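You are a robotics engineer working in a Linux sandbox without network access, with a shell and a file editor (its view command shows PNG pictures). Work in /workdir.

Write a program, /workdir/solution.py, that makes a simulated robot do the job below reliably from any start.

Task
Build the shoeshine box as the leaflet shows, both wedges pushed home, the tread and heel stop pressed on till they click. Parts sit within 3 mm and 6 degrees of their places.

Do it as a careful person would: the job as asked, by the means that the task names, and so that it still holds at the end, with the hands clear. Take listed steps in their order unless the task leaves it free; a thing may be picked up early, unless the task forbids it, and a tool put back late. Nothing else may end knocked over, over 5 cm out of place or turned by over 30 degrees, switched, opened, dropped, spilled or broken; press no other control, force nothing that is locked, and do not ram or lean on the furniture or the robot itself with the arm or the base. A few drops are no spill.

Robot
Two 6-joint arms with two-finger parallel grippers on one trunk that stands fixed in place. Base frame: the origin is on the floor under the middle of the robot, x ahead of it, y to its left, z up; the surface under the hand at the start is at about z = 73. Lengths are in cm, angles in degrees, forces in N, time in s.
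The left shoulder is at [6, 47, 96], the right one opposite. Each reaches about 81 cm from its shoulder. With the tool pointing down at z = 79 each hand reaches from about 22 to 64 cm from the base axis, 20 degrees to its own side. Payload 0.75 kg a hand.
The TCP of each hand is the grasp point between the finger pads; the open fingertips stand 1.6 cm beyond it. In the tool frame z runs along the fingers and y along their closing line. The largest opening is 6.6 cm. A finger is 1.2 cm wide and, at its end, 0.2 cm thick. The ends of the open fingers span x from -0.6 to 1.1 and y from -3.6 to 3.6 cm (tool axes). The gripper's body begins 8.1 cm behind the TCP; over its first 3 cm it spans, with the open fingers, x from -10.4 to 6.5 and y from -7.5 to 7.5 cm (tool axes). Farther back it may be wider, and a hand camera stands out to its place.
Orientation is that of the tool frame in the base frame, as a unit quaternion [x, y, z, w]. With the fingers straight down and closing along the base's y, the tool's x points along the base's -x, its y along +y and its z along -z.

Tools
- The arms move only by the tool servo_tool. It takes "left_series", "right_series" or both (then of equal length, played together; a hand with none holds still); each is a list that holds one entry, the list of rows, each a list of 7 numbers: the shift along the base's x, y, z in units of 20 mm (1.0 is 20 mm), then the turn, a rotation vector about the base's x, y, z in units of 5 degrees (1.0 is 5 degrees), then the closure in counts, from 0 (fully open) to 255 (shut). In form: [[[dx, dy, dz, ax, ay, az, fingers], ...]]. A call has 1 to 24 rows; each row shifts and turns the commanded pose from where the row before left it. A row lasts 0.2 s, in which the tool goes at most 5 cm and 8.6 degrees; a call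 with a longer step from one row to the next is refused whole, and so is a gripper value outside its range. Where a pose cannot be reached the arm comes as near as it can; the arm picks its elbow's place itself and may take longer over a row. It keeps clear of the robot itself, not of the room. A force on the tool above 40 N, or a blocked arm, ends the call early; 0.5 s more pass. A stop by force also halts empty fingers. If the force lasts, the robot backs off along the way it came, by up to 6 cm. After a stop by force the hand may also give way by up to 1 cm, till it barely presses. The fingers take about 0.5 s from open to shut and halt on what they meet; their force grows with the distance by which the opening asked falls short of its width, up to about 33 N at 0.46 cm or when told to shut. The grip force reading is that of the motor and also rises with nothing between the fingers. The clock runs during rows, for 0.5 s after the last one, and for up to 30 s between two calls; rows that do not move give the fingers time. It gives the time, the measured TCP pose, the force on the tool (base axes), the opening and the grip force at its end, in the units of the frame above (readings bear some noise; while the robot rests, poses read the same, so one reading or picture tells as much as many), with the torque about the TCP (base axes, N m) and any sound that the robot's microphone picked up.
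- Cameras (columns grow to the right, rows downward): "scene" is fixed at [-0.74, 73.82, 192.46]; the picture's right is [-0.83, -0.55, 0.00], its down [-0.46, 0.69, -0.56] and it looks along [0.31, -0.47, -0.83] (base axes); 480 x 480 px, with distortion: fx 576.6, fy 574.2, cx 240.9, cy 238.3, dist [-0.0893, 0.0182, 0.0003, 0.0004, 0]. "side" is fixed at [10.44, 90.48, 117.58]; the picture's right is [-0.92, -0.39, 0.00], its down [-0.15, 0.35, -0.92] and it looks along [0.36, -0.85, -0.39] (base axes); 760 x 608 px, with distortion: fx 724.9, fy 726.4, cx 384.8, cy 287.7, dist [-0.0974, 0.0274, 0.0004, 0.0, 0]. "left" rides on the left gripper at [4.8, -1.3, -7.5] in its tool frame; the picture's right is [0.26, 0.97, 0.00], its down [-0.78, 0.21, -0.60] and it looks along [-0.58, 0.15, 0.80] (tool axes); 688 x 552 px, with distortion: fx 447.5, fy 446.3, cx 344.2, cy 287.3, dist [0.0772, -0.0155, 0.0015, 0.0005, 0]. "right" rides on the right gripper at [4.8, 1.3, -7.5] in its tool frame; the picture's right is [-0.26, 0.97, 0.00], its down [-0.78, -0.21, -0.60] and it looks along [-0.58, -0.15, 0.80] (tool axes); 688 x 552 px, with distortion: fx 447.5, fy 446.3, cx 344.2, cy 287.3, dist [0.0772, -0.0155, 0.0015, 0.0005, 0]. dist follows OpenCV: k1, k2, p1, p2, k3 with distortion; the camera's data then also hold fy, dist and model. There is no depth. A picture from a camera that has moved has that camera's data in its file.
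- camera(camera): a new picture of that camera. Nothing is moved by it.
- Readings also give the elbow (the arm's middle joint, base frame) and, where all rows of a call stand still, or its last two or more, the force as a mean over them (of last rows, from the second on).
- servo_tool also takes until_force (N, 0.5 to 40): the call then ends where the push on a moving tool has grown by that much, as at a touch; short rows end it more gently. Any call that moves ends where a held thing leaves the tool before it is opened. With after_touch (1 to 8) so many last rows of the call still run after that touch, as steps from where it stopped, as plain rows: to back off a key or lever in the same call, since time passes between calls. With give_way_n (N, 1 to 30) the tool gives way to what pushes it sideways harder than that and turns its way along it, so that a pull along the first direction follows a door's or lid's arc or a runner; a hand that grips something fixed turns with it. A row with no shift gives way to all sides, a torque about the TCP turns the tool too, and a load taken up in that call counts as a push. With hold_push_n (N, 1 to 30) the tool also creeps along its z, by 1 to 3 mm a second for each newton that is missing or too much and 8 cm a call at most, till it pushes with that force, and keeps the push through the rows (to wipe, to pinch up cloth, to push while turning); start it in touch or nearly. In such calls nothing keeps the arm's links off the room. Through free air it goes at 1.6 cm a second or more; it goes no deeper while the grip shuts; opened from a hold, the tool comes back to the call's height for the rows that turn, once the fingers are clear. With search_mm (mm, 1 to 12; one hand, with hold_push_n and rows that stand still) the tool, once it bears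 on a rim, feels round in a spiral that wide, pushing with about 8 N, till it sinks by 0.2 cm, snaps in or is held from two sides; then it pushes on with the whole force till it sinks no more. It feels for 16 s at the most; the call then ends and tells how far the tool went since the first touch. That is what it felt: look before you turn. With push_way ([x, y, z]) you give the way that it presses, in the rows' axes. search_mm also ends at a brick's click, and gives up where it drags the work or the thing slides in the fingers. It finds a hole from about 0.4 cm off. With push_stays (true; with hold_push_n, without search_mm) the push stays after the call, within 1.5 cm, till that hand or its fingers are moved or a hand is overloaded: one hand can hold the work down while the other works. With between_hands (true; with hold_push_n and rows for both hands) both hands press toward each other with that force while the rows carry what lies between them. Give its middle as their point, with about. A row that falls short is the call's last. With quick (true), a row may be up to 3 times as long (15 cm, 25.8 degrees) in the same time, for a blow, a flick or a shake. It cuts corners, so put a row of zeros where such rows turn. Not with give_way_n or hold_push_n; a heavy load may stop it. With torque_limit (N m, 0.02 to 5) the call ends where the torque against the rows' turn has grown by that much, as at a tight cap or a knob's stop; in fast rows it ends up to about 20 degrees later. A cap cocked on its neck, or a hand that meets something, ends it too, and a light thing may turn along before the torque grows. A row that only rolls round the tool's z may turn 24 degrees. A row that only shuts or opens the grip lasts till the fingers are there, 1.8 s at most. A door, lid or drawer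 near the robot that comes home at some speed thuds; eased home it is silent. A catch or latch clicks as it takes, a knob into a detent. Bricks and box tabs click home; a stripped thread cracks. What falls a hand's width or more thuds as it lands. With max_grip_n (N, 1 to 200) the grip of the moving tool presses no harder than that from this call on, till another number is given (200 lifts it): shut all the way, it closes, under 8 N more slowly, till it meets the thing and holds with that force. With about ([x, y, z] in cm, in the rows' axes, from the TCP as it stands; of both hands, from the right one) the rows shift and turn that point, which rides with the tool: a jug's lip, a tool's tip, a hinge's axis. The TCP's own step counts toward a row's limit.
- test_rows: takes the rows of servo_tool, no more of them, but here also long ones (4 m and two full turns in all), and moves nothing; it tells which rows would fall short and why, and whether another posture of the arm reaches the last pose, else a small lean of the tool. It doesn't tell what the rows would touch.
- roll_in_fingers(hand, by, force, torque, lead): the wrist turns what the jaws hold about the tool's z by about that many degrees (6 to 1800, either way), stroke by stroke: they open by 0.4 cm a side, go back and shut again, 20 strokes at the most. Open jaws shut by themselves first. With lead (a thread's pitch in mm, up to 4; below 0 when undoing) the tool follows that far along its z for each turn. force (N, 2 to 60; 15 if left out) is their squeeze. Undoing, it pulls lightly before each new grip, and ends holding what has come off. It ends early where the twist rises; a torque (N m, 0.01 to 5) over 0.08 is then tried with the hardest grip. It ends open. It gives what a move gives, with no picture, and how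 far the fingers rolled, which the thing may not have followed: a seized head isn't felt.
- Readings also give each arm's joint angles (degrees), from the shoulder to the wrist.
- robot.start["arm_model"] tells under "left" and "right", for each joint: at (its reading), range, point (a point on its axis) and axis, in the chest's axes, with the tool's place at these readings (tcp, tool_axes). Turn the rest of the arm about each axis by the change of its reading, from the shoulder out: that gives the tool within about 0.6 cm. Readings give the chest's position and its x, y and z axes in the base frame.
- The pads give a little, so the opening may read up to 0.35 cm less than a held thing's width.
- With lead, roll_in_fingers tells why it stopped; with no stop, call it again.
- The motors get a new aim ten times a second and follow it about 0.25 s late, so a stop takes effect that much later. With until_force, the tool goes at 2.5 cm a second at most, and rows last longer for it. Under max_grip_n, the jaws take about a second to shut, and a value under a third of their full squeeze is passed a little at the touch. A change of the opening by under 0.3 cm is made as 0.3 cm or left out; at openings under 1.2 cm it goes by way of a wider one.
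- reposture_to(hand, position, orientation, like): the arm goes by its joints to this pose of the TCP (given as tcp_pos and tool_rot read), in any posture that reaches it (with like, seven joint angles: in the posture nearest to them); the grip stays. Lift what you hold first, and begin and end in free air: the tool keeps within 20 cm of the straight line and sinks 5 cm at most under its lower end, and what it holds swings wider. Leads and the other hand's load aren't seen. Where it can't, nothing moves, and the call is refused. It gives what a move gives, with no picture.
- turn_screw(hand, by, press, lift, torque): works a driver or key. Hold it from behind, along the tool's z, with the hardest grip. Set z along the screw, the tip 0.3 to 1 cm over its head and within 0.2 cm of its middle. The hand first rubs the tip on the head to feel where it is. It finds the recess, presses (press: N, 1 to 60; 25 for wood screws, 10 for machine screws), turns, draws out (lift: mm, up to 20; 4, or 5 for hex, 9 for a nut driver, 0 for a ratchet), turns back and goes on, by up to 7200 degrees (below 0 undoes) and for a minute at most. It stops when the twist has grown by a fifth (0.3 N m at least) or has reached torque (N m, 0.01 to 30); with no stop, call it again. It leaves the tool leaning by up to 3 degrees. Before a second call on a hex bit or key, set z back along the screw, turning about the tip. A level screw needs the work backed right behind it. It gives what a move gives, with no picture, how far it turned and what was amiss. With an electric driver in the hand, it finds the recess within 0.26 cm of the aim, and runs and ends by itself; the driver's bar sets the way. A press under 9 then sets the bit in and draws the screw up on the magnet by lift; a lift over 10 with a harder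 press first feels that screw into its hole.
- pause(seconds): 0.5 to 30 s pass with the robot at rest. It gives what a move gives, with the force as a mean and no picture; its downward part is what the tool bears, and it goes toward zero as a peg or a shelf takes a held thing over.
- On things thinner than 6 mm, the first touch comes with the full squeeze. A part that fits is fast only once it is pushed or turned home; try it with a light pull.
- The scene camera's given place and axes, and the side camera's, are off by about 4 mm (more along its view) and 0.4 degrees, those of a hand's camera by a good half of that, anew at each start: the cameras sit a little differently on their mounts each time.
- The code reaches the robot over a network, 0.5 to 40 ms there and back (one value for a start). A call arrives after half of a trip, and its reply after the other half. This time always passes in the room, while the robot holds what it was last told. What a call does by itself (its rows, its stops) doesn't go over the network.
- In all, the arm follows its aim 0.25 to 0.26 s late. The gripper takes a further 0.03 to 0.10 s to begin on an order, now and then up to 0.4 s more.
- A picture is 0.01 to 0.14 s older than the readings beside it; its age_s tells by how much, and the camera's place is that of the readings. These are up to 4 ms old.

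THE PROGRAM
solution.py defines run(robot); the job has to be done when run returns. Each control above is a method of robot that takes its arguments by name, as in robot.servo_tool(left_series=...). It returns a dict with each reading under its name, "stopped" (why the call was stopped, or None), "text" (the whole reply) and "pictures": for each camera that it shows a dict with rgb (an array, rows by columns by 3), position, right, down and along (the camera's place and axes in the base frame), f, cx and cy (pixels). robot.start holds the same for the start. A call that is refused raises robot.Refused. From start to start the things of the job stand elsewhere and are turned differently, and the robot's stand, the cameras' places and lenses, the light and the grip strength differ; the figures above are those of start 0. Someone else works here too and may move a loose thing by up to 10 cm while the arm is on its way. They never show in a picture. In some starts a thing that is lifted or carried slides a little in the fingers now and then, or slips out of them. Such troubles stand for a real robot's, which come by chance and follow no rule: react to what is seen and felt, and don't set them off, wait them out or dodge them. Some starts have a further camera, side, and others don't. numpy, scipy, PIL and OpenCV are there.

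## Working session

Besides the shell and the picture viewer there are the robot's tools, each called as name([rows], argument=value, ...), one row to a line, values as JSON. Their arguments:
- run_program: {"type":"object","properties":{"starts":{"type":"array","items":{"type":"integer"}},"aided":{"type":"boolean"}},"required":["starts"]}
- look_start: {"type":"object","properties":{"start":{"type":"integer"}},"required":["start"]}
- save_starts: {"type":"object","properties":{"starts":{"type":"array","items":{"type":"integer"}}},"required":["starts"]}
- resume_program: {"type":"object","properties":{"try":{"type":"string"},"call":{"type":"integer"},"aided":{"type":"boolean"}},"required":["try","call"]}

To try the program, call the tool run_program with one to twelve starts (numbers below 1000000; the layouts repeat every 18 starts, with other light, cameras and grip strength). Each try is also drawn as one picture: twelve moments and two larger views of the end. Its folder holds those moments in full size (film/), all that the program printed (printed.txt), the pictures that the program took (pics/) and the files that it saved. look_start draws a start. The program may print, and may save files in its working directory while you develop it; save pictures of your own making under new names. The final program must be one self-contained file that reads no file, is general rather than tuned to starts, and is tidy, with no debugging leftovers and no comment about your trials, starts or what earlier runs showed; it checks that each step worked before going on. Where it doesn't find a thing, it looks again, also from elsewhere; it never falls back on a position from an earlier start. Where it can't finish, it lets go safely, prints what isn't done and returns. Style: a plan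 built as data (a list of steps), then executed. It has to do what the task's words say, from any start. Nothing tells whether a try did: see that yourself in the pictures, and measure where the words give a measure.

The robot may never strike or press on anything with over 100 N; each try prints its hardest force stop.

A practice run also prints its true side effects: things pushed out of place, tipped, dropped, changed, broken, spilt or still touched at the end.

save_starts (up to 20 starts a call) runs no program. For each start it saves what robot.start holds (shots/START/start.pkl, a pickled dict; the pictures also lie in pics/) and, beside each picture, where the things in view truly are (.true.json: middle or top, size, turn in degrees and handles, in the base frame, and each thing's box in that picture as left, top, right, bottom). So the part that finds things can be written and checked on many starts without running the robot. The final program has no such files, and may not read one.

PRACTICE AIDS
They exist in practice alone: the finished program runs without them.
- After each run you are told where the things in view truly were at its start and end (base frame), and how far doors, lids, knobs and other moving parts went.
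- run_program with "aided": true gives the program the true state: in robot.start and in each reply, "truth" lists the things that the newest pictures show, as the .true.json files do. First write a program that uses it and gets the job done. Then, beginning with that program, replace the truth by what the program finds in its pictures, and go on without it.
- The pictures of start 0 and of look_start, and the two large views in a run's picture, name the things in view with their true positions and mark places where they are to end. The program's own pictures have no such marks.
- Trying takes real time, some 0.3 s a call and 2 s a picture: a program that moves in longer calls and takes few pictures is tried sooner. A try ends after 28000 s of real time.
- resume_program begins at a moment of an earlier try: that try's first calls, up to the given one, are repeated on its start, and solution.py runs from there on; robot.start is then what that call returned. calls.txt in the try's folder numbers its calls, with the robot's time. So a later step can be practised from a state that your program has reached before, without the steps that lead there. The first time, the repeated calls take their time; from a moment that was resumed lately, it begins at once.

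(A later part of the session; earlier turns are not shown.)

```bash
cd /workdir && cat src/40_planning.py | sed -n 1,140p; grep -n "LIMITS\|def solve" -A3 src/00_geometry.py | head -60; grep -n "def aims_of" -A25 dev/lab.py
```

```text
# ---------------------------------------------------------------- ways to hold the parts

PAD = np.array([0.22, 0.0, 0.8])
TIP_CORNERS = np.array([(-0.35, 0, TIP), (0.8, 0, TIP)])
LEANS = np.arange(-60, 61, 7.5)


@dataclass
class Grasp:
    pose: np.ndarray
    width: float
    opening: float
    cost: float
    rise: float = 1.0


def pointing(way, closing, pad, lowest=None):
    """The tool pose with its pads' middle at a point, or raised from there till its fingertips end at a height."""
    way = unit(way - (way @ closing) * closing)
    pose = frame(np.c_[np.cross(closing, way), closing, way], pad)
    pose[:3, 3] -= pose[:3, :3] @ PAD
    if lowest is not None:
        pose[2, 3] += lowest - carry(pose, TIP_CORNERS)[:, 2].min()
    return pose


def grasps(closing, width, pads, lowest=None, leans=LEANS, gap=0.8, cost=0.0):
    """Grasps across one width at each pad point (x, y, z, cost), with every lean and both ways round."""
    return [Grasp(pointing(turn(closing, lean) @ -Z, sign * closing, pad[:3], lowest), width,
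                  min(width + 2 * gap, WIDEST), cost + pad[3])
            for pad in pads for lean in leans for sign in (1, -1)]


def spaced(offsets, height, cost_per_cm):
    return [(x, 0, height, abs(x) * cost_per_cm) for x in offsets]


def nipping(closing, width, middle, depth, cost=0.0):
    """Grasps from all round that end with the fingertips a little beyond a point."""
    choices = grasps(closing, width, [(*middle, 0)], leans=np.arange(-180, 180, 7.5), cost=cost)
    return [Grasp(g.pose @ at(z=PAD[2] - TIP + depth), g.width, g.opening, g.cost) for g in choices]


def laid_over(height, choices, roll=90):
    """Grasps that are given for a part as it lies rolled over, with its origin so high over the table."""
    return [replace(grasp, pose=frame(turn(X, -roll)) @ at(z=-height) @ grasp.pose) for grasp in choices]


def by_strips(width, middle, along, gap):
    """Grasps for a board that lies flat, across the strip between a notch and its end."""
    choices = grasps(X, width, [(x, -along, 0, 0) for x in (-middle, middle)], 0.1, LEANS[1:-1], gap, 6)
    return [replace(grasp, rise=0.0) for grasp in choices]


def by_faces(thickness, half_width, offsets):
    """Grasps for a flat part that has come to stand on its edge."""
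    pads = [(x, -thickness / 2, half_width - 1.2, abs(x) / 2) for x in offsets]
    return laid_over(0, grasps(Y, thickness, pads, leans=LEANS[::2], gap=0.6, cost=8))


GRASPS = {
    END: grasps(X, 3.0, [(0, 0, 15.6, 0)], leans=LEANS[1:-1]) + grasps(X, 3.0, [(0, 0, 15.6, 3)], leans=(-60, 60))
    + grasps(Y, 1.2, [(0, 0, 14.4, 0), (0, 0, 11.5, 0.5)])
    + laid_over(0.6, by_strips(1.3, 7.35, 5.4, 0.2) + grasps(X, 3.0, [(0, -15.2, 0, 0)], 0.1, cost=12)),
    SIDE: grasps(Y, 0.9, spaced((0, -1.5, 1.5, -6.5, 6.5), 5.4, 0.4))
    + grasps(Y, 0.9, spaced((0, -6.5, 6.5), 6.15, 0.4), gap=0.45, cost=2)
    + laid_over(0.45, by_strips(1.84, 13.08, 1.8, 0.35)),
    DIVIDER: grasps(Y, 0.9, spaced((0, -2, 2, -3.5, 3.5), 5.4, 0.3)) + laid_over(0.45, by_strips(1.3, 7.35, 1.8, 0.2)),
    BRIDGE: grasps(Y, 5.5, spaced((0, -1.5, 1.5, -3, 3), 0, 1), lowest=0.2) + by_faces(1.4, 2.75, (0, -4, 4)),
    WEDGE: grasps(Y, 1.0, [(-2.3, 0, 0, 0), (-0.8, 0, 0, 0)], lowest=0.2)
    + grasps(X, 5.6, [(0, 0, 0, 0)], lowest=0.15, leans=LEANS[4:-4], cost=4)
    + nipping(X, 5.6, (0, 0, 0.4), 0.1, 8) + nipping(X, 5.6, (0, 0, 0.4), -0.1, 10),
    PILLAR: nipping(Y, 3.0, (0, 0, 2.2), 0.9) + nipping(Y, 3.0, (0, 0, 2.9), 0.7, 1),
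    FOOTREST: grasps(Y, 4.0, [(-1.0, 0, 0, 0)], lowest=0.18) + by_faces(1.2, 2.4, (0, -4, 4)),
    TREAD: grasps(Y, 4.4, [(0, 0, 0, 0)], lowest=0.1) + grasps(Y, 4.4, [(0, 0, 0, 0)], lowest=0.3, gap=0.4, cost=3)
    + grasps(X, 6.2, [(0, 0, 0, 0)], lowest=0.1, cost=5) + nipping(X, 6.2, (0, 0, 0.35), 0.5, 12)
    + laid_over(0.8, grasps(Y, 4.4, [(0, 0, 0, 0)], 0.1, cost=3), 180),
    HEEL: nipping(X, 4.0, (0, 0, 0.8), 0.3) + nipping(X, 4.0, (0, 0, 0.85), 0.0, 2)
    + nipping(Y, 1.4, (0, 0, 0.7), 0.45, 1)
    + laid_over(0.7, grasps(Y, 1.4, [(0, -0.7, 0, 0)], 0.3, LEANS[6:-6], cost=5)),
}
STRIP_GRASPS = [grasp for tilt in (0, -12, 12) for grasp in grasps(
    turn(Y, tilt) @ X, 1.84, [(x, y, 0, abs(y) / 4) for x in (-13.08, 13.08) for y in (0, -2, 2)],
    0.55, LEANS[2:-2:2], 0.35, abs(tilt) / 4)]


# ---------------------------------------------------------------- room to move

PARK = np.array([-5, -25, 110, 0, 90, 0.0])
EASY_LOW, EASY_HIGH = np.array([-100, -50, 58, -90, 35, -150]), np.array([100, 45, 130, 90, 105, 150])
HARD_LOW, HARD_HIGH = np.array([-120, -75, 30, -150, 14, -168]), np.array([120, 64, 152, 150, 119, 168])
FAR, SHUNNED = 4.0, 25
LOW_SPOTS = np.array([(-0.35, 0, TIP, 0.04), (0.8, 0, TIP, 0.04), (5.5, 0, -8.0, 1.85), (-9.6, 0, -11.2, 3.25)])
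POKES = np.array([turn(Z, a) @ turn(Y, 180 - lean) @ turn(Z, roll) for lean in (0, 15, 30, 45)
                  for a in range(0, 360, 20 if lean else 360) for roll in range(0, 360, 20)])


def strain(q):
    """How near joint angles come to the arm's limits: 0 when easy, endless when beyond them."""
    over = np.maximum((EASY_LOW - q) / (EASY_LOW - HARD_LOW), (q - EASY_HIGH) / (HARD_HIGH - EASY_HIGH)).clip(0)
    return np.where((over <= 1).all(-1), 4 * (over ** 2).sum(-1), np.inf)


def placed(poses, balls):
    centres = carry(poses, balls[..., :3])
    return np.concatenate([centres, np.broadcast_to(balls[..., 3:], centres.shape[:-1] + (1,))], -1)


def specks(points):
    return np.c_[points, np.zeros(len(points))]


def ball_gap(balls, others):
    gaps = np.linalg.norm(balls[..., None, :3] - others[:, :3], axis=-1) - balls[..., None, 3] - others[:, 3]
    return gaps.min((-1, -2))


def gap_to_base(arm, balls):
    level = np.linalg.norm((balls[..., :3] - arm.linkage.shoulder)[..., :2], axis=-1) - 8.5
    return (np.hypot(level.clip(0), (balls[..., 2] - 97).clip(0)) + level.clip(None, 0) - balls[..., 3]).min(-1)


def crowding(arm, q, opening):
    """How far the hand, where the robot takes it to be, comes into the room that the robot keeps round its body."""
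    hand = placed(arm.nominal.forward(q), hand_balls(arm.side, opening))
    fingers = hand[..., :-len(HAND_BALLS), :3]
    slab = STAND.distance(fingers.reshape(-1, 3)).reshape(fingers.shape[:-1]).min(-1)
    return np.maximum(0.9 - slab, (3.6 - gap_to_base(arm, hand)) / 1.5).clip(0)


class Scene:
    """The things that have been found, whatever else stands about, and the tool poses that have led to trouble."""

    def __init__(self):
        self.things, self.surroundings, self.shunned = [], None, []

    def of(self, *kinds):
        return [thing for thing in self.things if thing.kind in kinds]
150:    def solve(self, tool):
151-        """Joint angles for tool poses, elbow up and wrist bent down; NaN where the arm is too short."""
152-        s, tool = self.sign, inverse(self.base) @ tool
153-        wrist = tool[..., :3, 3] - HAND * tool[..., :3, 2]
71:def aims_of(L):
72-    """call number -> {side: commanded pose}, where it is known"""
73-    aim={h:None for h in SIDES}; out={}
74-    for i,(n,kw,r) in enumerate(L):
75-        if n=='reposture_to': aim[kw['hand']]=frame(Rotation.from_quat(kw['orientation']).as_matrix(),kw['position'])
76-        if n=='servo_tool':
77-            for h in SIDES:
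78-                if h+'_series' in kw and aim[h] is not None:
79-                    for row in kw[h+'_series'][0]: aim[h]=nudged(aim[h],np.array(row[:6])*ROW_UNITS)
80-                    if r['stopped'] or any('out of reach' in k for k in r): aim[h]=None
81-            out[i]=dict(aim)
82-    return out
83-def ck(run,call):
84-    ns=sorted(int(os.path.basename(f)[2:-4]) for f in glob.glob(f'/workdir/runs/{run}/ck*.pkl')); n=max(k for k in ns if k<=call)
85-    return restore(f'/workdir/runs/{run}/ck{n}.pkl')[0]
86-_LOGS={}
87-def logof(run):
88-    if run not in _LOGS: _LOGS[run]=readlog(f'/workdir/runs/{run}/log.pkl')
89-    return _LOGS[run]
90-def views(run,cal,a,b,first=0):
91-    L=logof(run); V={}; last=L[0][2]
92-    for i,(n,kw,r) in enumerate(L):
93-        if 'left_tcp_pos' in r: last=r
94-        if a<=i+first<=b and n=='camera':
95-            for c,p in r['pictures'].items():
96-                p=dict(p,rgb=cv2.imdecode(p['rgb'],1)[...,::-1].copy()); V[i+first]=View(c,p,{h:(readq(last,h),last[h+'_opening']) for h in SIDES},cal)
```

```bash
cd /workdir && cat > /tmp/q.py <<'E'
exec(open('dev/lab.py').read())
np.set_printoptions(precision=2,suppress=True,linewidth=200)
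for run,s,rs in (('029_start97','left',[(222,242),(278,284)]),('029_start96','left',[(200,232),(259,266)]),('029_start92','left',[(335,348)]),('029_start94','left',[(70,77)])):
    L=logof(run); A=aims_of(L); print(run); nom=Linkage(s)
    for a,b in rs:
        for i in range(a,b):
            n,kw,r=L[i]
            if n!='servo_tool' or s+'_series' not in kw: continue
            q=readq(r,s); aim=A[i][s]
            if aim is None: print(i,'no aim'); continue
            print(i,len(kw[s+'_series'][0]),'q',q,'q-aimq',q-nom.solve(aim),'tw',twist_to(aim,nom.forward(q)),r[s+'_wrist_force'])
E
timeout 100 python /tmp/q.py
```

```text
029_start97
222 2 q [ 24.84  15.46 107.33 -10.63  19.26  20.18] q-aimq [-0.34  1.23  0.5   0.91  0.13 -1.1 ] tw [-0.28  0.36 -1.48  0.76  1.78 -0.01] [3.2, -1.6, -0.2]
223 6 q [ 24.88  14.83 106.37  -9.62  21.08  19.19] q-aimq [-0.15  1.44  0.32  0.33  0.42 -0.46] tw [-0.28  0.26 -1.6   0.96  1.97  0.02] [1.8, -2.0, -1.8]
224 8 q [ 24.82  12.12 103.25  -6.39  26.99  15.68] q-aimq [-0.14  1.42  0.5   0.65  0.11 -0.78] tw [-0.24  0.14 -1.66  0.78  1.92 -0.19] [6.7, -4.9, -1.1]
225 24 q [ 34.47  24.19  85.07  59.57  44.15 -73.49] q-aimq [-0.07  0.44  1.09 -0.97  0.05  0.38] tw [-0.25  0.39 -1.39  1.58  1.08 -0.07] [-12.6, 7.4, -2.6]
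226 8 q [ 41.8   33.44  83.8   73.92  42.95 -97.35] q-aimq [-0.02  0.84  1.47 -0.21 -0.04 -0.31] tw [-0.43  0.44 -1.91  1.68  1.31 -0.19] [-2.5, 1.5, -1.3]
235 4 q [ 42.14  33.51  84.23  75.08  41.5  -98.79] q-aimq [-0.06  1.06  1.09 -0.06 -0.14 -0.29] tw [-0.24  0.36 -1.86  1.5   1.23  0.02] [-1.1, -0.1, -1.5]
236 4 q [ 42.09  33.83  83.98  75.14  41.7  -98.71] q-aimq [-0.07  1.24  1.07 -0.12 -0.04 -0.07] tw [-0.27  0.36 -2.05  1.63  1.56  0.01] [-3.0, 1.8, -3.4]
237 4 q [ 42.2   33.76  83.81  75.3   41.45 -99.15] q-aimq [ 0.08  1.19  1.01 -0.04 -0.31 -0.32] tw [-0.28  0.25 -1.96  1.56  1.18  0.01] [-1.5, 1.2, -2.3]
238 5 q [  42.27   35.16   83.     77.77   41.   -101.52] q-aimq [-0.28  0.56  0.69  0.69  0.02 -0.7 ] tw [ 0.05  0.3  -0.92  0.4   0.73  0.25] [2.0, -0.6, 4.3]
239 5 q [  42.17   35.18   82.99   77.53   40.87 -100.46] q-aimq [-0.49  0.29  0.55  0.77 -0.03  0.18] tw [ 0.3   0.39 -0.53  0.07  1.23  0.97] [-1.5, 1.9, 4.3]
240 4 q [  42.14   35.16   82.98   77.47   40.99 -100.55] q-aimq [-0.05  1.21  0.96 -0.08 -0.04 -0.4 ] tw [-0.25  0.33 -1.95  1.52  1.18 -0.13] [-6.1, 3.7, -2.6]
241 4 q [ 42.04  35.05  82.41  76.67  41.31 -99.7 ] q-aimq [-0.12  1.51  0.6  -0.2  -0.01 -0.3 ] tw [-0.1   0.28 -2.05  1.55  1.18 -0.1 ] [4.4, -3.8, -2.6]
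279 4 q [ 41.92  33.61  82.96  72.19  41.98 -96.03] q-aimq [-0.19  1.12  0.96 -0.56 -0.24 -0.04] tw [-0.07  0.46 -1.94  1.79  1.05  0.13] [0.0, -0.8, -3.4]
280 4 q [ 42.09  33.65  82.89  72.39  42.19 -95.98] q-aimq [-0.1   1.11  0.89 -0.6  -0.07  0.12] tw [-0.18  0.39 -1.89  1.75  1.19 -0.03] [-0.6, -0.9, -3.1]
281 6 q [ 42.17  35.04  82.36  75.03  41.39 -98.17] q-aimq [-0.52  0.5   0.74  0.23  0.13  0.02] tw [ 0.19  0.52 -0.97  0.66  1.13  0.53] [-0.7, 3.3, 4.0]
282 5 q [ 42.21  35.07  82.24  74.59  41.35 -97.76] q-aimq [-0.67  0.23  0.53  0.08  0.21  0.46] tw [ 0.36  0.56 -0.57  0.42  1.11  0.76] [-4.6, 3.8, 4.0]
283 4 q [ 42.21  35.04  82.25  74.54  41.5  -97.63] q-aimq [-0.11  1.13  0.94 -0.46  0.01  0.08] tw [-0.23  0.4  -1.92  1.7   1.32 -0.07] [-1.9, -0.3, -3.1]
029_start96
204 5 q [42.27 36.   77.9  59.55 39.23 95.63] q-aimq [-0.17  1.47  0.7   0.31  0.09 -0.88] tw [-0.15  0.31 -2.01  1.32  1.15 -0.31] [5.1, -4.6, -1.8]
205 4 q [42.67 35.89 77.71 58.75 39.32 96.75] q-aimq [ 0.08  1.46  0.66 -0.32  0.06 -0.11] tw [-0.32  0.22 -2.08  1.66  1.3  -0.31] [-7.0, 5.7, -3.4]
206 4 q [42.67 35.84 77.63 59.39 39.44 95.93] q-aimq [ 0.11  1.46  0.64  0.13  0.09 -0.77] tw [-0.36  0.12 -2.    1.39  1.07 -0.58] [2.0, -3.9, -1.9]
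207 5 q [42.92 37.21 76.72 60.37 38.18 95.78] q-aimq [-0.05  0.88  0.23 -0.29 -0.1   0.58] tw [-0.02  0.17 -1.17  0.9   1.04  0.36] [-7.4, 8.1, 1.4]
208 5 q [42.81 37.3  76.79 61.02 38.35 94.58] q-aimq [-0.21  0.72  0.14  0.23 -0.03 -0.17] tw [ 0.12  0.18 -0.84  0.44  0.62  0.23] [4.7, -2.6, 4.0]
209 5 q [42.62 37.33 76.79 60.85 38.57 94.8 ] q-aimq [-0.51  0.54  0.01  0.22  0.16 -0.01] tw [ 0.36  0.33 -0.56  0.24  0.63  0.46] [-6.6, 5.8, 2.6]
210 5 q [42.63 37.37 76.84 61.09 38.4  94.97] q-aimq [-0.68  0.38 -0.08  0.54  0.07  0.21] tw [ 0.57  0.38 -0.27 -0.16  0.77  0.97] [-1.5, 4.3, 6.9]
211 5 q [42.64 37.37 76.81 60.89 38.37 95.04] q-aimq [-0.86  0.21 -0.22  0.52  0.04  0.4 ] tw [ 0.79  0.44  0.01 -0.38  0.66  1.28] [-2.2, 4.3, 5.7]
223 4 q [42.74 37.45 76.41 58.94 38.7  96.3 ] q-aimq [-1.02  0.17 -0.29  0.56 -0.06 -0.01] tw [ 0.99  0.52  0.12 -0.46  0.21  1.29] [4.5, -0.2, 9.3]
224 4 q [42.74 37.43 76.53 59.04 38.65 96.16] q-aimq [-1.19  0.03 -0.27  0.73 -0.17 -0.24] tw [ 1.17  0.61  0.28 -0.66 -0.02  1.48] [6.4, -0.5, 10.5]
225 4 q [42.76 37.43 76.52 58.78 38.75 96.15] q-aimq [-1.34 -0.09 -0.32  0.58 -0.15 -0.41] tw [ 1.32  0.7   0.42 -0.67 -0.35  1.44] [-3.7, 7.1, 8.0]
226 4 q [42.78 37.46 76.48 58.66 38.82 96.3 ] q-aimq [-1.48 -0.19 -0.41  0.46 -0.12 -0.43] tw [ 1.47  0.78  0.56 -0.71 -0.55  1.5 ] [-1.4, 4.9, 11.1]
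227 4 q [42.8  37.53 76.41 58.66 38.88 96.53] q-aimq [-1.61 -0.21 -0.54  0.51 -0.07 -0.47] tw [ 1.6   0.81  0.68 -0.84 -0.63  1.58] [1.0, 4.7, 12.4]
228 8 q [44.2  39.74 76.74 58.95 38.33 95.43] q-aimq [-0.52  1.15 -0.05  0.32 -0.23 -1.11] tw [ 0.46  0.36 -1.15  0.58 -0.01  0.13] [7.3, -5.8, 1.3]
229 11 q [44.09 39.68 76.48 58.36 38.87 96.93] q-aimq [-0.22  1.55 -0.16 -0.44  0.28  0.17] tw [ 0.05  0.27 -1.64  1.27  1.02 -0.08] [3.2, -1.9, -2.2]
230 4 q [45.29 40.41 76.74 58.17 38.58 96.37] q-aimq [-0.25  0.69 -0.25  0.36 -0.36 -0.86] tw [ 0.35  0.08 -0.51  0.05 -0.34  0.13] [1.3, -0.5, 4.0]
231 13 q [ 46.8   38.2   75.05  50.99  42.67 105.07] q-aimq [ 0.08  1.72  0.48 -0.32  0.14 -0.12] tw [-0.34  0.26 -2.22  1.84  1.3  -0.39] [-0.8, -0.6, -4.0]
260 16 q [ 11.78   1.25 123.48   7.71  87.47  11.72] q-aimq [-0.01  0.93  0.44 -0.23 -0.75 -0.28] tw [-0.08  0.1  -0.6   0.21  0.56 -0.26] [1.2, -0.3, -4.1]
262 5 q [ 11.34   5.03 124.68   7.68  83.91  10.85] q-aimq [-0.19  1.    0.28 -0.43 -0.37 -0.22] tw [-0.13  0.25 -0.51  0.42  0.82 -0.22] [5.3, 0.1, -2.7]
263 5 q [ 11.27   4.43 124.64   8.32  83.81  10.68] q-aimq [ 0.19  0.85  0.62 -0.23 -0.51 -0.21] tw [-0.33  0.08 -0.56  0.3   0.9  -0.45] [1.9, -0.1, -3.4]
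264 4 q [ 12.67   5.5  125.25   7.58  83.86  11.19] q-aimq [-0.03  0.1   0.04  0.07 -0.25 -0.12] tw [ 0.03 -0.02 -0.09 -0.13 -0.1   0.01] [1.7, -0.2, 1.7]
265 17 q [ -2.91 -23.44 111.15  -1.12  90.1    1.31] q-aimq [ 0.66  0.47  0.75 -0.27 -0.04  0.68] tw [-0.12 -0.19 -0.6   0.17  1.18  0.03] [-3.0, -0.3, -3.0]
029_start92
335 24 q [ 62.14  11.55  71.77 -24.2   76.11  56.32] q-aimq [-0.17  1.6   1.28  0.23  0.08  0.41] tw [ 0.12 -0.07 -2.22  2.29  1.64  0.51] [-0.3, 0.2, -5.7]
336 24 q [ 39.37  44.94  36.99  19.09  78.76 -48.5 ] q-aimq [ 0.01  0.23  1.49 -0.22 -0.09 -0.16] tw [-0.18  0.23 -1.21  1.21  1.06 -0.08] [-20.7, 17.8, -9.1]
337 8 q [ 38.71  53.64  38.98  21.75  68.8  -57.06] q-aimq [-0.05  1.15  0.62 -0.49  0.43  0.03] tw [-0.23  0.41 -1.79  1.73  1.4  -0.1 ] [-16.1, 13.2, -5.0]
345 4 q [ 38.74  53.2   40.54  22.27  67.19 -57.51] q-aimq [ 0.04  1.24  0.82 -0.13 -0.12 -0.15] tw [-0.27  0.22 -1.92  1.34  1.37 -0.13] [-14.6, 11.5, -4.8]
346 10 q [ 38.63  55.26  45.17  24.35  60.92 -61.  ] q-aimq [-0.12  0.78  0.41  0.34  0.33 -0.09] tw [-0.29  0.25 -1.12  0.65  1.34 -0.03] [-5.4, 4.9, 3.1]
347 5 q [ 38.74  55.13  45.42  24.13  60.59 -60.9 ] q-aimq [-0.11  0.29  0.72  0.27  0.03 -0.03] tw [-0.23  0.24 -0.76  0.44  0.97  0.12] [-2.7, 2.7, 5.1]
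029_start94
71 18 q [61.32 29.91 93.63 13.73 53.27 92.62] q-aimq [ 0.03  1.07  0.59 -0.16 -0.33  0.13] tw [-0.21  0.45 -1.15  1.27  0.51  0.08] [4.0, -6.3, -3.0]
73 2 q [61.33 29.75 93.59 13.84 53.5  92.51] q-aimq [ 0.04  0.91  0.55 -0.05 -0.1   0.02] tw [-0.26  0.44 -1.    1.22  0.61 -0.03] [-1.6, 1.7, -2.9]
74 8 q [ 64.68  41.27  79.94  10.63  68.25 119.29] q-aimq [-0.04  0.94  0.75 -0.05 -0.32  0.12] tw [-0.21  0.56 -1.09  1.29  0.51  0.18] [-2.3, 4.5, 0.8]
75 6 q [ 64.93  43.76  81.07  11.07  64.68 118.47] q-aimq [-0.08  0.92  0.73  0.04 -0.28 -0.18] tw [-0.22  0.62 -1.05  1.2   0.6  -0.03] [-0.2, 1.0, 0.1]
76 7 q [ 65.05  44.82  81.3   11.11  63.26 118.59] q-aimq [-0.23  0.07  0.63 -0.13  0.49  0.2 ] tw [-0.05  0.62 -0.27  1.13  0.43  0.27] [-0.7, 4.9, 11.3]
```

```bash
cd /workdir && bash dev/cut.sh 029_start97 0 110 "fit\|stock" 200 | head -70; grep -c . runs/029_start97/out.txt; grep heel runs/029_start97/out.txt | head -30
```

```text
 0 ==== checkpoint find the kit clock 0.0 cpu 1
 56 found side board [0.84] [27.05 34.13 77.05] [0. -0. 1.]
 56 found floor [0.85] [46.4 -0.76 73.51] [-0. 0. 1.]
 56 found bridge [0.89] [27.85 -3.53 73.43] [0. -0. 1.]
 56 found footrest [0.79] [24.4 -34.58 73.41] [-0. 0. 1.]
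 56 found tread [0.63] [37.49 2.02 74.47] [0.4 -0.3 0.87]
 56 found pillar [0.63] [55.32 -21.43 75.81] [0. 0. 1.]
 56 found pillar [0.63] [31.75 -24.45 75.81] [-0. -0. 1.]
 56 found wedge [0.87] [30.57 -37.02 73.82] [-0. 0. 1.]
 56 found wedge [0.88] [32.7 -46.23 73.84] [-0. 0. 1.]
 56 found heel stop [0.38 0.33] [43.83 -12.31 75.37] [0. 1. -0.]
 56 ==== checkpoint lay the floor ready clock 108.5 cpu 118
 64 hint floor 0.75 [-0.02 0.04 0. ]
 64 site 5.8 [41. 2.] 91.0 from [46.53 -0.73] 79.99 to 91.0 False
 64 move aside tread [37.49 2.02 74.47]
 76 hint tread 0.72 [-0.05 -0.03 -0.01]
 76 found tread [0.79 0.13] [37.44 1.98 74.46] [0.39 -0.28 0.88]
 76 direct inf stop 7.5 [43.2 -30.84 75.41]
 76 grasp right tread 2.95 4.4 [0.57 0.05 -0.82] [0. -0.13 -0.99] [26.51 31.64 104.2 -10.02 50.52 -58.37]
 88 at grasp [-0.04 0.05 -0.05 0.21 -0.08 0.06]
 89 closed 3.42 4.4 [-0. 0.04 -0.03 0.31 -0.19 -0.14]
 108 hint tread 0.74 [-0.12 0.08 -0.01]
 108 found tread [0.81 0.7 ] [43.08 -30.76 75.36] [0.01 -0.01 1. ]
 108 site 4.3 [41. 2.] 91.0 from [46.53 -0.73] 79.99 to 91.0 False
 108 drag right 0.03 13 [-0. 0. -1. 44.04 -13.58 75.24]
lay the floor ready: something is in the way of the right hand
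247
  56    found heel stop [0.38 0.33] [ 43.83 -12.31  75.37] [ 0.  1. -0.]
 168    found heel stop [0.31 0.34] [ 44.5  -11.93  75.31] [-0.  1.  0.]
 269    found heel stop [0.4  0.36] [40.79 -9.54 75.38] [-0.  1. -0.]
 312    found heel stop [0.37 0.33] [41.48 -9.62 75.91] [-0. -0.  1.]
 387    found heel stop [0.38 0.33] [40.61 -9.48 75.52] [ 0.  1. -0.]
 432    found heel stop [0.38 0.33] [40.61 -9.5  75.54] [ 0.  1. -0.]
rss 525 NOT DONE ['put in the end board no. 1', 'put in the end board no. 2', 'put in the side board no. 1', 'put in the side board no. 2', 'put in the divider no. 1', 'put in the divider no. 2', 'put in the bridge', 'put in the wedge no. 1', 'put in the wedge no. 2', 'push the wedges home', 'put in the pillar no. 1', 'put in the pillar no. 2', 'put in the footrest', 'put in the tread', 'put in the heel stop', 'press on the tread and the heel stop']
```

```bash
cd /workdir && cat src/25_finding.py
```

```text
# ---------------------------------------------------------------- finding things anywhere on the table

CELL, MAP_CORNER, MAP_SIZE = 0.3, np.array([14.0, -70.0, TABLE - 0.15]), (230, 470, 90)
HUES = {"red": (-12, 17, 0.25, 9), "brown": (15, 43, 0.09, 0.55), "tan": (42, 67, 0.22, 0.85),
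        "brass": (66, 95, 0.3, 9), "gaudy": (-190, 190, 0.45, 9)}
SHADES = {"black": (-2.2, -0.55), "bare": (-0.55, 9)}


def cells_of(points):
    return np.round((points[..., :2] - MAP_CORNER[:2]) / CELL).astype(np.int32)


def band(value, low, high, soft):
    return np.clip(np.minimum(value - low, high - value) / soft + 0.5, 0, 1)


class Table:
    """The colour that the grey table has in each camera, and where it ends toward the robot and to the right."""

    def __init__(self, views):
        grid = np.array(list(itertools.product(range(26, 58, 2), range(-38, 50, 2), [TABLE])))
        seen = {side: np.vstack([sample(view.rgb, view.project(grid)[0])[view.shows(grid)] + 1.0
                                 for view in views if view.side == side]) for side in SIDES}
        self.white = {side: np.median(rgb / rgb[:, 1:2], 0) for side, rgb in seen.items()}
        self.edge, self.end = MAP_CORNER[:2]

    def find_rim(self, views, things):
        """Finds where the table ends, coming from things that stand on it."""
        bare = Atlas(views, "bare", self).level(0)
        nearest = max(min(cells_of(thing.skin)[:, 0].min() for thing in things), 1)
        right, left = cells_of(np.array([(0, -25), (0, 30)]))[:, 1]
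        edge = np.flatnonzero(np.r_[0, np.percentile(bare[right:left, :nearest], 65, axis=0)] < 0.5)[-1]
        end = np.flatnonzero(np.r_[0, np.percentile(bare[:right, edge + 8:edge + 80], 65, axis=1)] < 0.5)[-1]
        self.edge, self.end = MAP_CORNER[:2] + CELL * np.array([edge, end])


def coloured(view, colour, white):
    """How surely each pixel has a colour; for grey, the logarithm of its brightness."""
    rgb = np.log(cv2.GaussianBlur(view.rgb.astype(np.float32), (0, 0), 1) / white.astype(np.float32) + 5)
    warm, yellow = rgb[..., 0] - rgb[..., 1], rgb[..., 1] - rgb[..., 2]
    hue, saturation, light = np.degrees(np.arctan2(yellow, warm)), np.hypot(warm, yellow), rgb[..., 1]
    if colour == "grey":
        return light
    if colour in SHADES:
        shade = light - np.percentile(light[::4, ::4], 70)
        return band(saturation, -1, 0.15, 0.05) * band(shade, *SHADES[colour], 0.15)
    low, high, pale, deep = HUES[colour]
    sure = band(hue, low, high, 6) * band(saturation, pale, deep, pale / 2.5)
    return cv2.morphologyEx(sure, cv2.MORPH_CLOSE, np.ones((17, 17))) if colour == "brass" else sure


class Atlas:
    """What many views say of one colour, laid over each other at each height above the table."""

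    def __init__(self, views, colour, table, known=()):
        self.views, self.layers, self.levels = views, [], {}
        for view in views:
            rows, columns = view.rgb.shape[:2]
            ahead, _, up = ((a * np.arange(columns) + b * np.arange(rows)[:, None] + c).astype(np.float32)
                            for a, b, c in view.pose[:3, :3] @ np.linalg.inv(view.matrix))
            on_table = (table.edge - view.eye[0]) * up + (view.eye[2] - TABLE) * ahead > 0
            weight = view.open_pixels * np.clip(-up - 0.2, 0, 0.5)
            for thing in known:
                if colour in (thing.kind.colour, "gaudy") and view.project(thing.skin)[1].any():
                    shade = cv2.convexHull(view.project(thing.skin)[0].astype(np.int32))
                    cv2.fillConvexPoly(weight, shade, 0)
                    cv2.polylines(weight, [shade], True, 0, 9)
            layer = np.dstack([coloured(view, colour, table.white[view.side]), weight]).astype(np.float32)
            self.layers.append(cv2.undistort(layer, view.matrix, view.dist))
            self.layers[-1][..., 1] *= on_table

    def from_above(self, height):
        """Each view's value and weight as they fall on a level plane."""
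        plane = np.array([(CELL, 0, MAP_CORNER[0]), (0, CELL, MAP_CORNER[1]), (0, 0, height), (0, 0, 1)])
        for view, layer in zip(self.views, self.layers):
            warped = cv2.warpPerspective(layer, view.matrix @ inverse(view.pose)[:3] @ plane, MAP_SIZE[:2],
                                         flags=cv2.INTER_LINEAR | cv2.WARP_INVERSE_MAP)
            yield warped[..., 0], warped[..., 1]

    def level(self, k):
        if k not in self.levels:
            total, weights = np.zeros((2, MAP_SIZE[1], MAP_SIZE[0]), np.float32)
            for value, weight in self.from_above(MAP_CORNER[2] + k * CELL):
                total, weights = total + value * weight, weights + weight
            self.levels[k] = total / (weights + 0.25)
        return self.levels[k]

    def at(self, points):
        cells = np.round((points - MAP_CORNER) / CELL).astype(int).clip(0, np.subtract(MAP_SIZE, 1))
        used = np.bincount(cells[..., 2].ravel()) > 0
        stack = np.stack([self.level(k) for k in np.flatnonzero(used)])
        return stack[(np.cumsum(used) - 1)[cells[..., 2]], cells[..., 1], cells[..., 0]]


def distinct(poses, scores, half, count):
    """The best of the poses in which a box with these half sizes lies in clearly different ways."""
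    axes = poses[:, :3, :3]
    marks = np.c_[poses[:, :3, 3], ((axes * half) @ np.swapaxes(axes, 1, 2)).reshape(-1, 9)]
    scores, kept = scores.copy(), []
    while len(kept) < count and np.isfinite(scores.max()):
        kept.append(scores.argmax())
        scores[np.abs(marks - marks[kept[-1]]).max(1) < 1.5] = -np.inf
    return kept


def remoteness(points, origins):
    """How much less believable it is that a thing which was at one of the origins is now at the points."""
    ways = [np.linalg.norm((points - origin)[..., :2], axis=-1) for origin in origins]
    return 0.008 * np.maximum(np.min(ways, 0) - 15, 0) if ways else 0


def hunt_by_colour(atlas, things, free, heights, origins):
    """Motions that bring the things, as one body, onto their colour, each with its score.

    The body turns about the vertical; a free one may also rise and tilt.
    """
    random = np.random.default_rng(0)
    skin = np.vstack([thing.skin for thing in things])
    low, high = skin.min(0), skin.max(0)
    points = random.uniform(low - (1.3, 1.3, 0), high + (1.3, 1.3, 0), (6000, 3))
    depth = np.min([thing.distance(points) for thing in things], 0)
    middle = (low + high) / 2 * (1, 1, 0) + np.median(points[depth < 0, 2]) * Z
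    inside, around = (points[m][:50] - middle for m in (depth < -0.15, (depth > 0.7) & (depth < 1.3)))
    size = np.linalg.norm(inside, axis=1).max()

    def scores(poses):
        within, without = (atlas.at(carry(poses, points)).mean(-1) for points in (inside, around))
        return within - 0.8 * without - remoteness(poses[..., :3, 3], origins)

    tries = []
    for height in np.minimum(middle[2] + np.array(heights), TABLE + 25):
        level = atlas.level(round((height - MAP_CORNER[2]) / CELL))
        cells = np.argwhere(level > 0.6 * min(level.max(), 0.6))[:, ::-1]
        if len(cells):
            turns = turn(Z, random.uniform(0, 360, 8000))
            spots = MAP_CORNER[:2] + CELL * random.choice(cells, 8000)
            places = spots - (turns @ random.choice(inside, 8000)[..., None])[:, :2, 0]
            poses = frame(turns, np.c_[places, np.full(8000, height)])
            tries.append(poses[np.argsort(-scores(poses))[:2000]])
    if not tries:
        return []
    poses = np.vstack(tries)
    poses = poses[distinct(poses, scores(poses), (high - low) / 2, 16)]
    freedom = (1, 1, 0.5 * free, 0.7 * free / size, 0.7 * free / size, 1 / size)
    for step in np.geomspace(0.8, 0.1, 10):
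        twists = random.normal(0, step, (len(poses), 60, 6)) * freedom
        twists[:, 0] = 0
        turns = Rotation.from_rotvec(twists[..., 3:].reshape(-1, 3)).as_matrix().reshape(len(poses), -1, 3, 3)
        near = frame(turns @ poses[:, None, :3, :3], poses[:, None, :3, 3] + twists[..., :3])
        sunk = np.maximum(TABLE - carry(near, inside)[..., 2].min(-1), 0)
        poses = near[np.arange(len(poses)), (scores(near) - sunk - 0.1 * (1 - near[..., 2, 2])).argmax(1)]
    found = scores(poses)
    return [(poses[k] @ frame(place=-middle), found[k]) for k in distinct(poses, found, (high - low) / 2, 6)]


def hunt_by_outline(atlas, thing, known, height):
    """Motions that bring the top outline of a flat grey thing onto edges that all views agree on."""
    prism = thing.kind.prisms[0]
    total, weights = np.zeros(MAP_SIZE[1::-1] + (2,), np.float32), 0.25
    for value, weight in atlas.from_above(TABLE + height + prism.high):
        dx, dy = (cv2.Sobel(value, cv2.CV_32F, *order) / 8 for order in ((1, 0), (0, 1)))
        weight = cv2.erode(weight, np.ones((3, 3)))
        total += np.dstack([dx * dx - dy * dy, 2 * dx * dy]) * (weight / (dx * dx + dy * dy + 0.03 ** 2))[..., None]
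        weights = weights + weight
    total = cv2.GaussianBlur(total / weights[..., None], (0, 0), 0.8)
    for other in known:
        if other.skin[:, 2].max() > TABLE + height + 0.6:
            shade = cv2.convexHull(cells_of(other.skin))
            cv2.polylines(cv2.fillConvexPoly(total, shade, (0, 0)), [shade], True, (0, 0), 3)
    rows = prism.edges()
    rows = rows[(rows[:, 2] == prism.high) & (np.abs(rows[:, 5]) < 0.5)]
    half, poses, scores = int(thing.kind.reach / CELL) + 2, [], []
    padded = cv2.copyMakeBorder(total, half, half, half, half, cv2.BORDER_CONSTANT)
    for yaw in np.arange(0, 360, 3):
        cells = np.round(carry(at(yaw=yaw), rows[:, :3])[:, :2] / CELL).astype(int) + half
        double = 2 * (np.arctan2(rows[:, 7], rows[:, 6]) + np.radians(yaw))
        pattern = np.zeros((2 * half + 1, 2 * half + 1, 2), np.float32)
        np.add.at(pattern, (cells[:, 1], cells[:, 0]), np.c_[np.cos(double), np.sin(double)] * rows[:, 12:13])
        match = cv2.matchTemplate(padded, pattern, cv2.TM_CCORR) / rows[:, 12].sum()
        _, best, _, cell = cv2.minMaxLoc(match)
        poses.append(at(*(MAP_CORNER[:2] + CELL * np.array(cell)), TABLE + height, yaw))
        scores.append(best)
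    poses, scores = np.array(poses), np.array(scores)
    return [(poses[k] @ inverse(thing.pose), 2 * scores[k]) for k in distinct(poses, scores, thing.kind.half, 4)]


def nearest_views(views, things, others, count=8):
    """The views that show the things largest."""
    points = np.vstack([thing.skin[::len(thing.kind.skin) // 12 + 1] for thing in things])
    sizes = np.array([view.shows(points, others).mean() / np.linalg.norm(view.eye - points.mean(0)) for view in views])
    return [views[k] for k in np.argsort(-sizes)[:count] if sizes[k] > 0]


def in_plain_view(views, thing, things):
    points, others = thing.skin[::len(thing.kind.skin) // 30 + 1], [other for other in things if other is not thing]
    return sum(view.shows(points, others).mean() > 0.5 for view in views) > 1


def footing(thing, others):
    """How far a thing floats over the table and the other things; below zero, how far it sinks into them."""
    skin = thing.skin
    return min([skin[:, 2].min() - TABLE] + [other.distance(skin).min() for other in others])


def tried(views, things, known, lift, tilt, free):
    """Fits a guess to the edges in the views, and says how believable it is then."""
    shaped = [thing for thing in things if thing.kind.colour]
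    views, before = [copy.copy(view) for view in nearest_views(views, shaped, known)], shaped[0].pose
    if len(views) < 2:
        return 0.0
    swing = min(25 / shaped[0].kind.reach, 8)
    for scale in (1, 0.4):
        group = Group(shaped, lying(0.3, swing, lift, tilt * swing) * scale)
        fit(views, [group], known + things, 12, view_spread=0.7, most=70)
    for thing in things[len(shaped):]:
        thing.pose = shaped[0].pose @ inverse(before) @ thing.pose
    shown = np.mean([len(nearest_views(views, [thing], known)) > 1 for thing in shaped])
    if not free:
        return group.support * shown
    sunk = max([np.mean(other.distance(things[0].skin) < -0.15) for other in known], default=0)
    return group.support * shown - 0.5 * max(abs(footing(things[0], known)) - 0.15, 0) - sunk


def tumbles(views, things, known):
    """The best few motions, tilts included, for bringing a body onto edges near it."""
    kind = things[0].kind
    lengths = np.hypot(np.roll(kind.half, 1), np.roll(kind.half, 2))
    wide = spread(things[0].pose, (0.8, 0.8, 0.8), np.minimum(55 / lengths, 25))
    return scan(nearest_views(views, things, known, 5), Group(things, wide), known + things, 2)


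def guesses(views, body, motion, middle, known, free):
    """Poses worth a try for a body that was roughly found, each with how free it is to rise and to tilt."""
    level = at(*carry(motion, middle)[:2], yaw=heading(motion)) @ at(*-middle[:2])
    for flip in (frame(), at(*middle[:2], yaw=180) @ at(*-middle[:2])):
        yield level @ flip, 0.15, 0.05
        if free:
            lowest = max(carry(motion, middle)[2] - middle[2] - 2, 0)
            lift = next((z for z in np.arange(lowest, 30, 0.1) if abs(footing(
                Thing(body[0].kind, at(z=z) @ level @ flip @ body[0].pose), known)) < 0.06), 0)
            if lift > 0.4:
                yield at(z=lift) @ level @ flip, 0.15, 0.05
            yield motion @ flip, 0.25, 1.0
    if free:
        for better in tumbles(views, moved(body, motion), known):
            yield better @ motion, 0.25, 1.0


def moved(things, motion):
    return [replace(thing, pose=motion @ thing.pose) for thing in things]


def racked(thing, known):
    return thing.pose[2, 2] > 0.98 and abs(thing.skin[:, 2].min() - TABLE - 0.8) < 0.4 and any(
        other.kind is RACK and other.distance(thing.skin).min() < 0.3 for other in known)


def near_hint(views, hint, known, free):
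    """Looks for a body where it was last seen, and round about. Returns how believable the best try is, and that."""
    kind, best = hint[0].kind, moved(hint, frame())
    belief = tried(views, best, known, 0.1, 0.3 if free else 0.05, free)
    note("   hint", kind.name, belief, best[0].middle - hint[0].middle)
    others = []
    if belief < 0.62 and kind.reach > 4:
        wide = spread(hint[0].pose, (9, 0.2, 0.1), (3, 0.5, 1)) if racked(hint[0], known) else lying(3.2, 14)
        others += list(scan(nearest_views(views, hint, known, 5), Group(hint, wide), known + hint))
    if belief < 0.62 and free:
        others += list(tumbles(views, hint, known))
    for motion in others:
        things = moved(hint, motion)
        belief, best = max((belief, best), (tried(views, things, known, 0.1, 0.3 if free else 0.05, free), things),
                           key=lambda pair: pair[0])
        note("   scan", kind.name, belief, best[0].middle - hint[0].middle)
    return belief, best


def anywhere(views, atlas, bodies, known, free, heights, origins):
    """Looks for any of the bodies all over the table. Returns how believable the best try is, and that."""
    kind, most, best, options = bodies[0][0].kind, 0.0, None, []
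    middles = [np.mean([thing.middle for thing in body if thing.kind.colour == kind.colour], 0) for body in bodies]
    for rank, body in enumerate(bodies):
        alike = [thing for thing in body if thing.kind.colour == kind.colour]
        found = (sum((hunt_by_outline(atlas, body[0], known, height) for height in heights), [])
                 if kind.colour == "grey" else hunt_by_colour(atlas, alike, free, heights, origins))
        options += [(score, carry(motion, middles[rank]), rank, motion) for motion, score in found if score > 0.15]
    options.sort(key=lambda option: -option[0])
    for tries in range(6):
        if not options or most > (0.64 if tries > 2 or kind.reach > 5 else 0.78):
            break
        top, place = options[0][:2]
        here = {option[2]: option[3] for option in options[::-1]
                if np.linalg.norm((option[1] - place)[:2]) < 1.5 and option[0] > 0.7 * top}
        options = [option for option in options if np.linalg.norm((option[1] - place)[:2]) >= 1.5]
        for rank in sorted(here):
            for motion, lift, tilt in guesses(views, bodies[rank], here[rank], middles[rank], known, free):
                things = moved(bodies[rank], motion)
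                belief = tried(views, things, known, lift, tilt, free) - 0.03 * (rank > 0) - 0.03 * tilt
                belief -= remoteness(things[0].middle, origins)
                if belief > most:
                    most, best = belief, things
                if most > 0.85:
                    return most, best
    return most, best


def lying_ways(kind, rolls=None):
    return [[Thing(kind, kind.resting(turn(X, roll)))] for roll in rolls or kind.rolls]


def find(views, table, bodies, known, free=False, hint=None, wrong=()):
    """Finds one of the bodies (lists of things, the likeliest first) and returns it where it is, or None.

    A hint is the body where it was last seen. A free body may lie on others, or lean on them.
    Things that were wrongly taken for it are passed over.
    """
    kind = bodies[0][0].kind
    doubtful, sure = (0.45, 0.8) if kind.reach < 4 else (0.52, 0.62)
    tries = [near_hint(views, hint, known, free)] if hint else []
    if hint and tries[0][0] > sure:
        return tries[0][1]
    atlas = Atlas(views, kind.colour, table, [*known, *wrong] if kind.colour != "grey" else ())
    tries = [(belief + 0.07, things) for belief, things in tries]
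    trays = [thing for thing in known if thing.kind is TRAY and kind in SMALL_KINDS]
    origins = [thing.middle for thing in [*(hint or wrong)[:1], *trays]]
    tries.append(anywhere(views, atlas, bodies, known, free, [0, 1.4] if free else [0], origins))
    if free and max(belief for belief, _ in tries) < doubtful + 0.15:
        tops = [thing.skin[:, 2].max() - TABLE for thing in known if np.min(remoteness(thing.skin, origins)) == 0]
        raised = np.unique(np.round(tops)) if kind.colour == "grey" else np.arange(3, max(tops, default=0) + 1, 1.5)
        leaning = lying_ways(kind, (30, 60, 120, 150)) if kind.reach > 5 and kind.colour != "grey" else []
        for ways, heights in ((leaning, [0]), (bodies, raised[(raised > 2) & (raised < 23)])):
            if len(ways) and len(heights) and max(belief for belief, _ in tries) < sure:
                belief, things = anywhere(views, atlas, ways, known, free, heights, origins)
                tries.append((belief - 0.04, things))
    belief, best = max(tries, key=lambda pair: pair[0])
    note("   found", kind.name, np.array([t[0] for t in tries]), best and best[0].middle, best and best[0].pose[2, :3])
    return best if belief > doubtful else None


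def table_plan(things, usable=None):
    """A function that tells how far points lie, seen from above, from the things and from what is not usable."""
    free = np.ones(MAP_SIZE[1::-1], np.uint8) if usable is None else usable.copy()
    for thing in things:
        cv2.fillConvexPoly(free, cv2.convexHull(cells_of(thing.skin)), 0)
    gaps = (cv2.distanceTransform(free, cv2.DIST_L2, 5) - cv2.distanceTransform(1 - free, cv2.DIST_L2, 5)) * CELL

    def gap(points):
        cells = cells_of(points).clip(0, np.subtract(MAP_SIZE[:2], 1))
        return gaps[cells[..., 1], cells[..., 0]]

    return gap


class Surroundings:
    """Which part of the table top is there for the work, and the room taken by whatever else stands about."""

    CORNER, SIZE = np.array([0, -90, TABLE]), (110, 180, 50)

    def __init__(self, views, pairs, things, table):
        kit, self.edge = np.vstack([thing.skin for thing in things]), table.edge
        rim = cv2.convexHull(cells_of(np.vstack([kit, kit * Y + self.edge * X])))
        self.top = cv2.fillConvexPoly(np.zeros(MAP_SIZE[1::-1], np.uint8), rim, 1)
        inside = table_plan([], self.top)
        self.top = cv2.dilate(self.top, np.ones((9, 9)))
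        edge, end = cells_of(np.array([table.edge, table.end]))
        self.top[:end + 1] = self.top[:, :edge] = 0

        points, miss, sine = meetings(np.array([view.pose for view in views]), pairs)
        points = points[(np.abs(miss) < 0.003) & (sine > 0.12) & (points[:, 2] > TABLE + 1) & (points[:, 0] > 22)]
        points = points[cKDTree(points).query_ball_point(points, 0.5, return_length=True) > 2]
        points = points[(np.min([thing.distance(points) for thing in things], 0) > 1.5) & (inside(points) < 5)]
        gaudy = Atlas(views, "gaudy", table, things)
        spots = np.argwhere(np.dstack([gaudy.level(k) for k in range(0, 45, 3)]) > 0.6)
        spots = MAP_CORNER + CELL * spots[:, (1, 0, 2)] * (1, 1, 3)
        apart_from = table_plan([thing for thing in things if thing.kind.reach < 4 or thing.kind is TRAY])
        points = np.vstack([points, spots[(inside(spots) < -1.5) & (apart_from(spots) > 9) & (spots[:, 0] > 22)]])
        grid = np.stack(np.meshgrid(*map(np.arange, self.SIZE[:2]), indexing="ij"), -1)
        height = np.minimum(0.9 * (-inside(grid + self.CORNER[:2]) - 7), 12)
        height[:19] = -1
        cells = np.round(points - self.CORNER).astype(int)
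        cells = cells[((cells >= 0) & (cells < self.SIZE)).all(1)]
        np.maximum.at(height, (cells[:, 0], cells[:, 1]), cells[:, 2])
        self.field = (distance_transform_edt(np.arange(self.SIZE[2]) > height[..., None]) - 1.5).astype(np.float32)

    def distance(self, points):
        cells = np.round(points - self.CORNER).astype(int).clip(0, np.subtract(self.SIZE, 1))
        return self.field[cells[..., 0], cells[..., 1], cells[..., 2]]
```

```bash
cd /workdir && cat dev/lab.py | sed -n 1,70p | cut -c1-220; cat > /tmp/q.py <<'E'
exec(open('dev/lab.py').read())
run='029_start97'; shop=ck(run,56); V=views(run,shop.rig.calibration,0,56)
p=np.array([43.83,-12.31,75.37]); ims=[]
for i,v in V.items():
    uv,ok=v.project(p[None])
    if ok[0]:
        x,y=uv[0].astype(int)
        if 40<x<640 and 40<y<510:
            im=cv2.copyMakeBorder(v.rgb[...,::-1],70,70,70,70,cv2.BORDER_CONSTANT)[y:y+140,x:x+140]
            ims.append(cv2.resize(im[::-1,::-1],None,fx=2,fy=2,interpolation=cv2.INTER_CUBIC))
print(len(ims))
ims=ims[:12]; ims+= [ims[0]*0]*(-len(ims)%4)
cv2.imwrite('/tmp/a.png',np.vstack([np.hstack(ims[k:k+4]) for k in range(0,len(ims),4)]))
E
timeout 100 python /tmp/q.py
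```

```text
import os; os.environ['OMP_NUM_THREADS']=os.environ['OPENBLAS_NUM_THREADS']='1'
import glob, pickle, time, sys
_src=''.join(open(f).read() for f in sorted(glob.glob('/workdir/src/*.py')))
open('/tmp/_all.py','w').write(_src); exec(compile(_src,'/tmp/_all.py','exec'))
np.set_printoptions(precision=2,suppress=True,linewidth=170); cv2.setNumThreads(1)
def readlog(path):
    out=[]
    with open(path,'rb') as f:
        while True:
            try: out.append(pickle.load(f))
            except (EOFError,pickle.UnpicklingError): return out
def srun(s): return f"{'007' if s<9 else '008'}_start{s}"
def readq(r,h):
    q=Linkage(h).solve(frame(Rotation.from_quat(r[h+'_tool_rot']).as_matrix(),r[h+'_tcp_pos']))
    return np.array(r[h+'_joint angles'])[[0,1,3,4,5,6]] if np.isnan(q).any() else q
ZERO={h:Linkage(h) for h in SIDES}
def load(run,cal=ZERO):
    L=readlog(f'/workdir/runs/{run}/log.pkl'); V=[]; last=L[0][2]; truth={}
    for n,kw,r in L:
        if 'left_tcp_pos' in r: last=r
        for t in r.get('truth',[]): truth.setdefault((t['name'],tuple(np.round(np.array(t['centre'])/1.0))),t)
        for c,p in r['pictures'].items():
            if c in SIDES and n!='start':
                p=dict(p,rgb=cv2.imdecode(p['rgb'],1)[...,::-1].copy()); V.append(View(c,p,{h:(readq(last,h),last[h+'_opening']) for h in SIDES},cal))
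    return V,list(truth.values())
NAMES={'box floor':FLOOR,'red side board':SIDE,'divider':DIVIDER,'end board':END,'bridge board':BRIDGE,'red wedge':WEDGE,'pillar':PILLAR,'footrest':FOOTREST,'brass heel stop':HEEL,'rubber tread':TREAD,'board stand':RACK,
def true_things(truth):
    out=[]
    for t in truth:
        k=NAMES.get(t['name'])
        if k is None: continue
        R=turn(Z,t['yaw'])@(turn(X,t['tilt']) if k is HEEL else np.eye(3)); p=np.array(t['centre'])-R@k.middle
        if k in(RACK,TRAY): p=np.r_[t['centre'][:2],73]
        th=Thing(k,frame(R,p)); th.truth=t; out.append(th)
    return out
def overlay(v,things,scale=1,others=None,gamma=1):
    im=cv2.resize((255*(v.rgb[...,::-1]/255)**gamma).astype(np.uint8),None,fx=scale,fy=scale,interpolation=cv2.INTER_CUBIC)
    for t in things:
        P=outline(v,t,others or things,2000)[0]
        for u in v.project(P)[0]: cv2.circle(im,tuple(int(round(a)) for a in (u+.5)*scale-.5),0 if scale<2 else 1,(0,255,0) if t.kind.colour!='grey' else (255,0,255),-1)
    return im
def sheet(ims,cols,scale=1,path='/tmp/a.png'):
    H=max(i.shape[0] for i in ims); W=max(i.shape[1] for i in ims)
    ims=[cv2.copyMakeBorder(i,0,H-i.shape[0],0,W-i.shape[1],0) for i in ims]
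    if scale!=1: ims=[cv2.resize(i,None,fx=scale,fy=scale,interpolation=cv2.INTER_AREA if scale<1 else cv2.INTER_CUBIC) for i in ims]
    while len(ims)%cols: ims.append(ims[0]*0)
    cv2.imwrite(path,np.vstack([np.hstack(ims[k:k+cols]) for k in range(0,len(ims),cols)]))
exec(open('/workdir/dev/logw.py').read()); exec(open('/workdir/dev/hooks.py').read())
def runviews(run,cal,first=0):
    """call number -> View"""
    L=readlog(f'/workdir/runs/{run}/log.pkl'); V={}; last=L[0][2]
    for i,(n,kw,r) in enumerate(L):
        if 'left_tcp_pos' in r: last=r
        for c,p in r['pictures'].items():
            if c in SIDES and n!='start':
                p=dict(p,rgb=cv2.imdecode(p['rgb'],1)[...,::-1].copy()); V[i+first]=View(c,p,{h:(readq(last,h),last[h+'_opening']) for h in SIDES},cal)
    return V
def fingers(v,im,scale=1):
    for h,a in v.arms.items():
        for s in (1,-1):
            P=carry(a.tool,(finger_points(np.linspace(1.6,-3.9,12))+Y*a.opening/2)*(1,s,1)); u,ok=v.project(P)
            for p in u[ok]: cv2.circle(im,tuple(int(round(b)) for b in (p+.5)*scale-.5),1,(0,255,255),-1)
    return im
def crop(v,im,point,r,scale=1):
    u=((v.project(np.array([point]))[0][0]+.5)*scale).astype(int); r=int(r*scale); im=cv2.copyMakeBorder(im,2*r+900,2*r+900,2*r+900,2*r+900,0); u+=2*r+900
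    return im[u[1]-r:u[1]+r,u[0]-r:u[0]+r]
def survey_of(s,which=1):
    c0,c1,pairs,poses=pickle.load(open(f'/tmp/cal{s}.pkl','rb')); cal=linkages((c0,c1)[which]); V,truth=load(srun(s),cal); T=true_things(truth)
    for t,(k,p) in zip(T,poses): t.pose=p
    return V,T,cal,pairs
10
```

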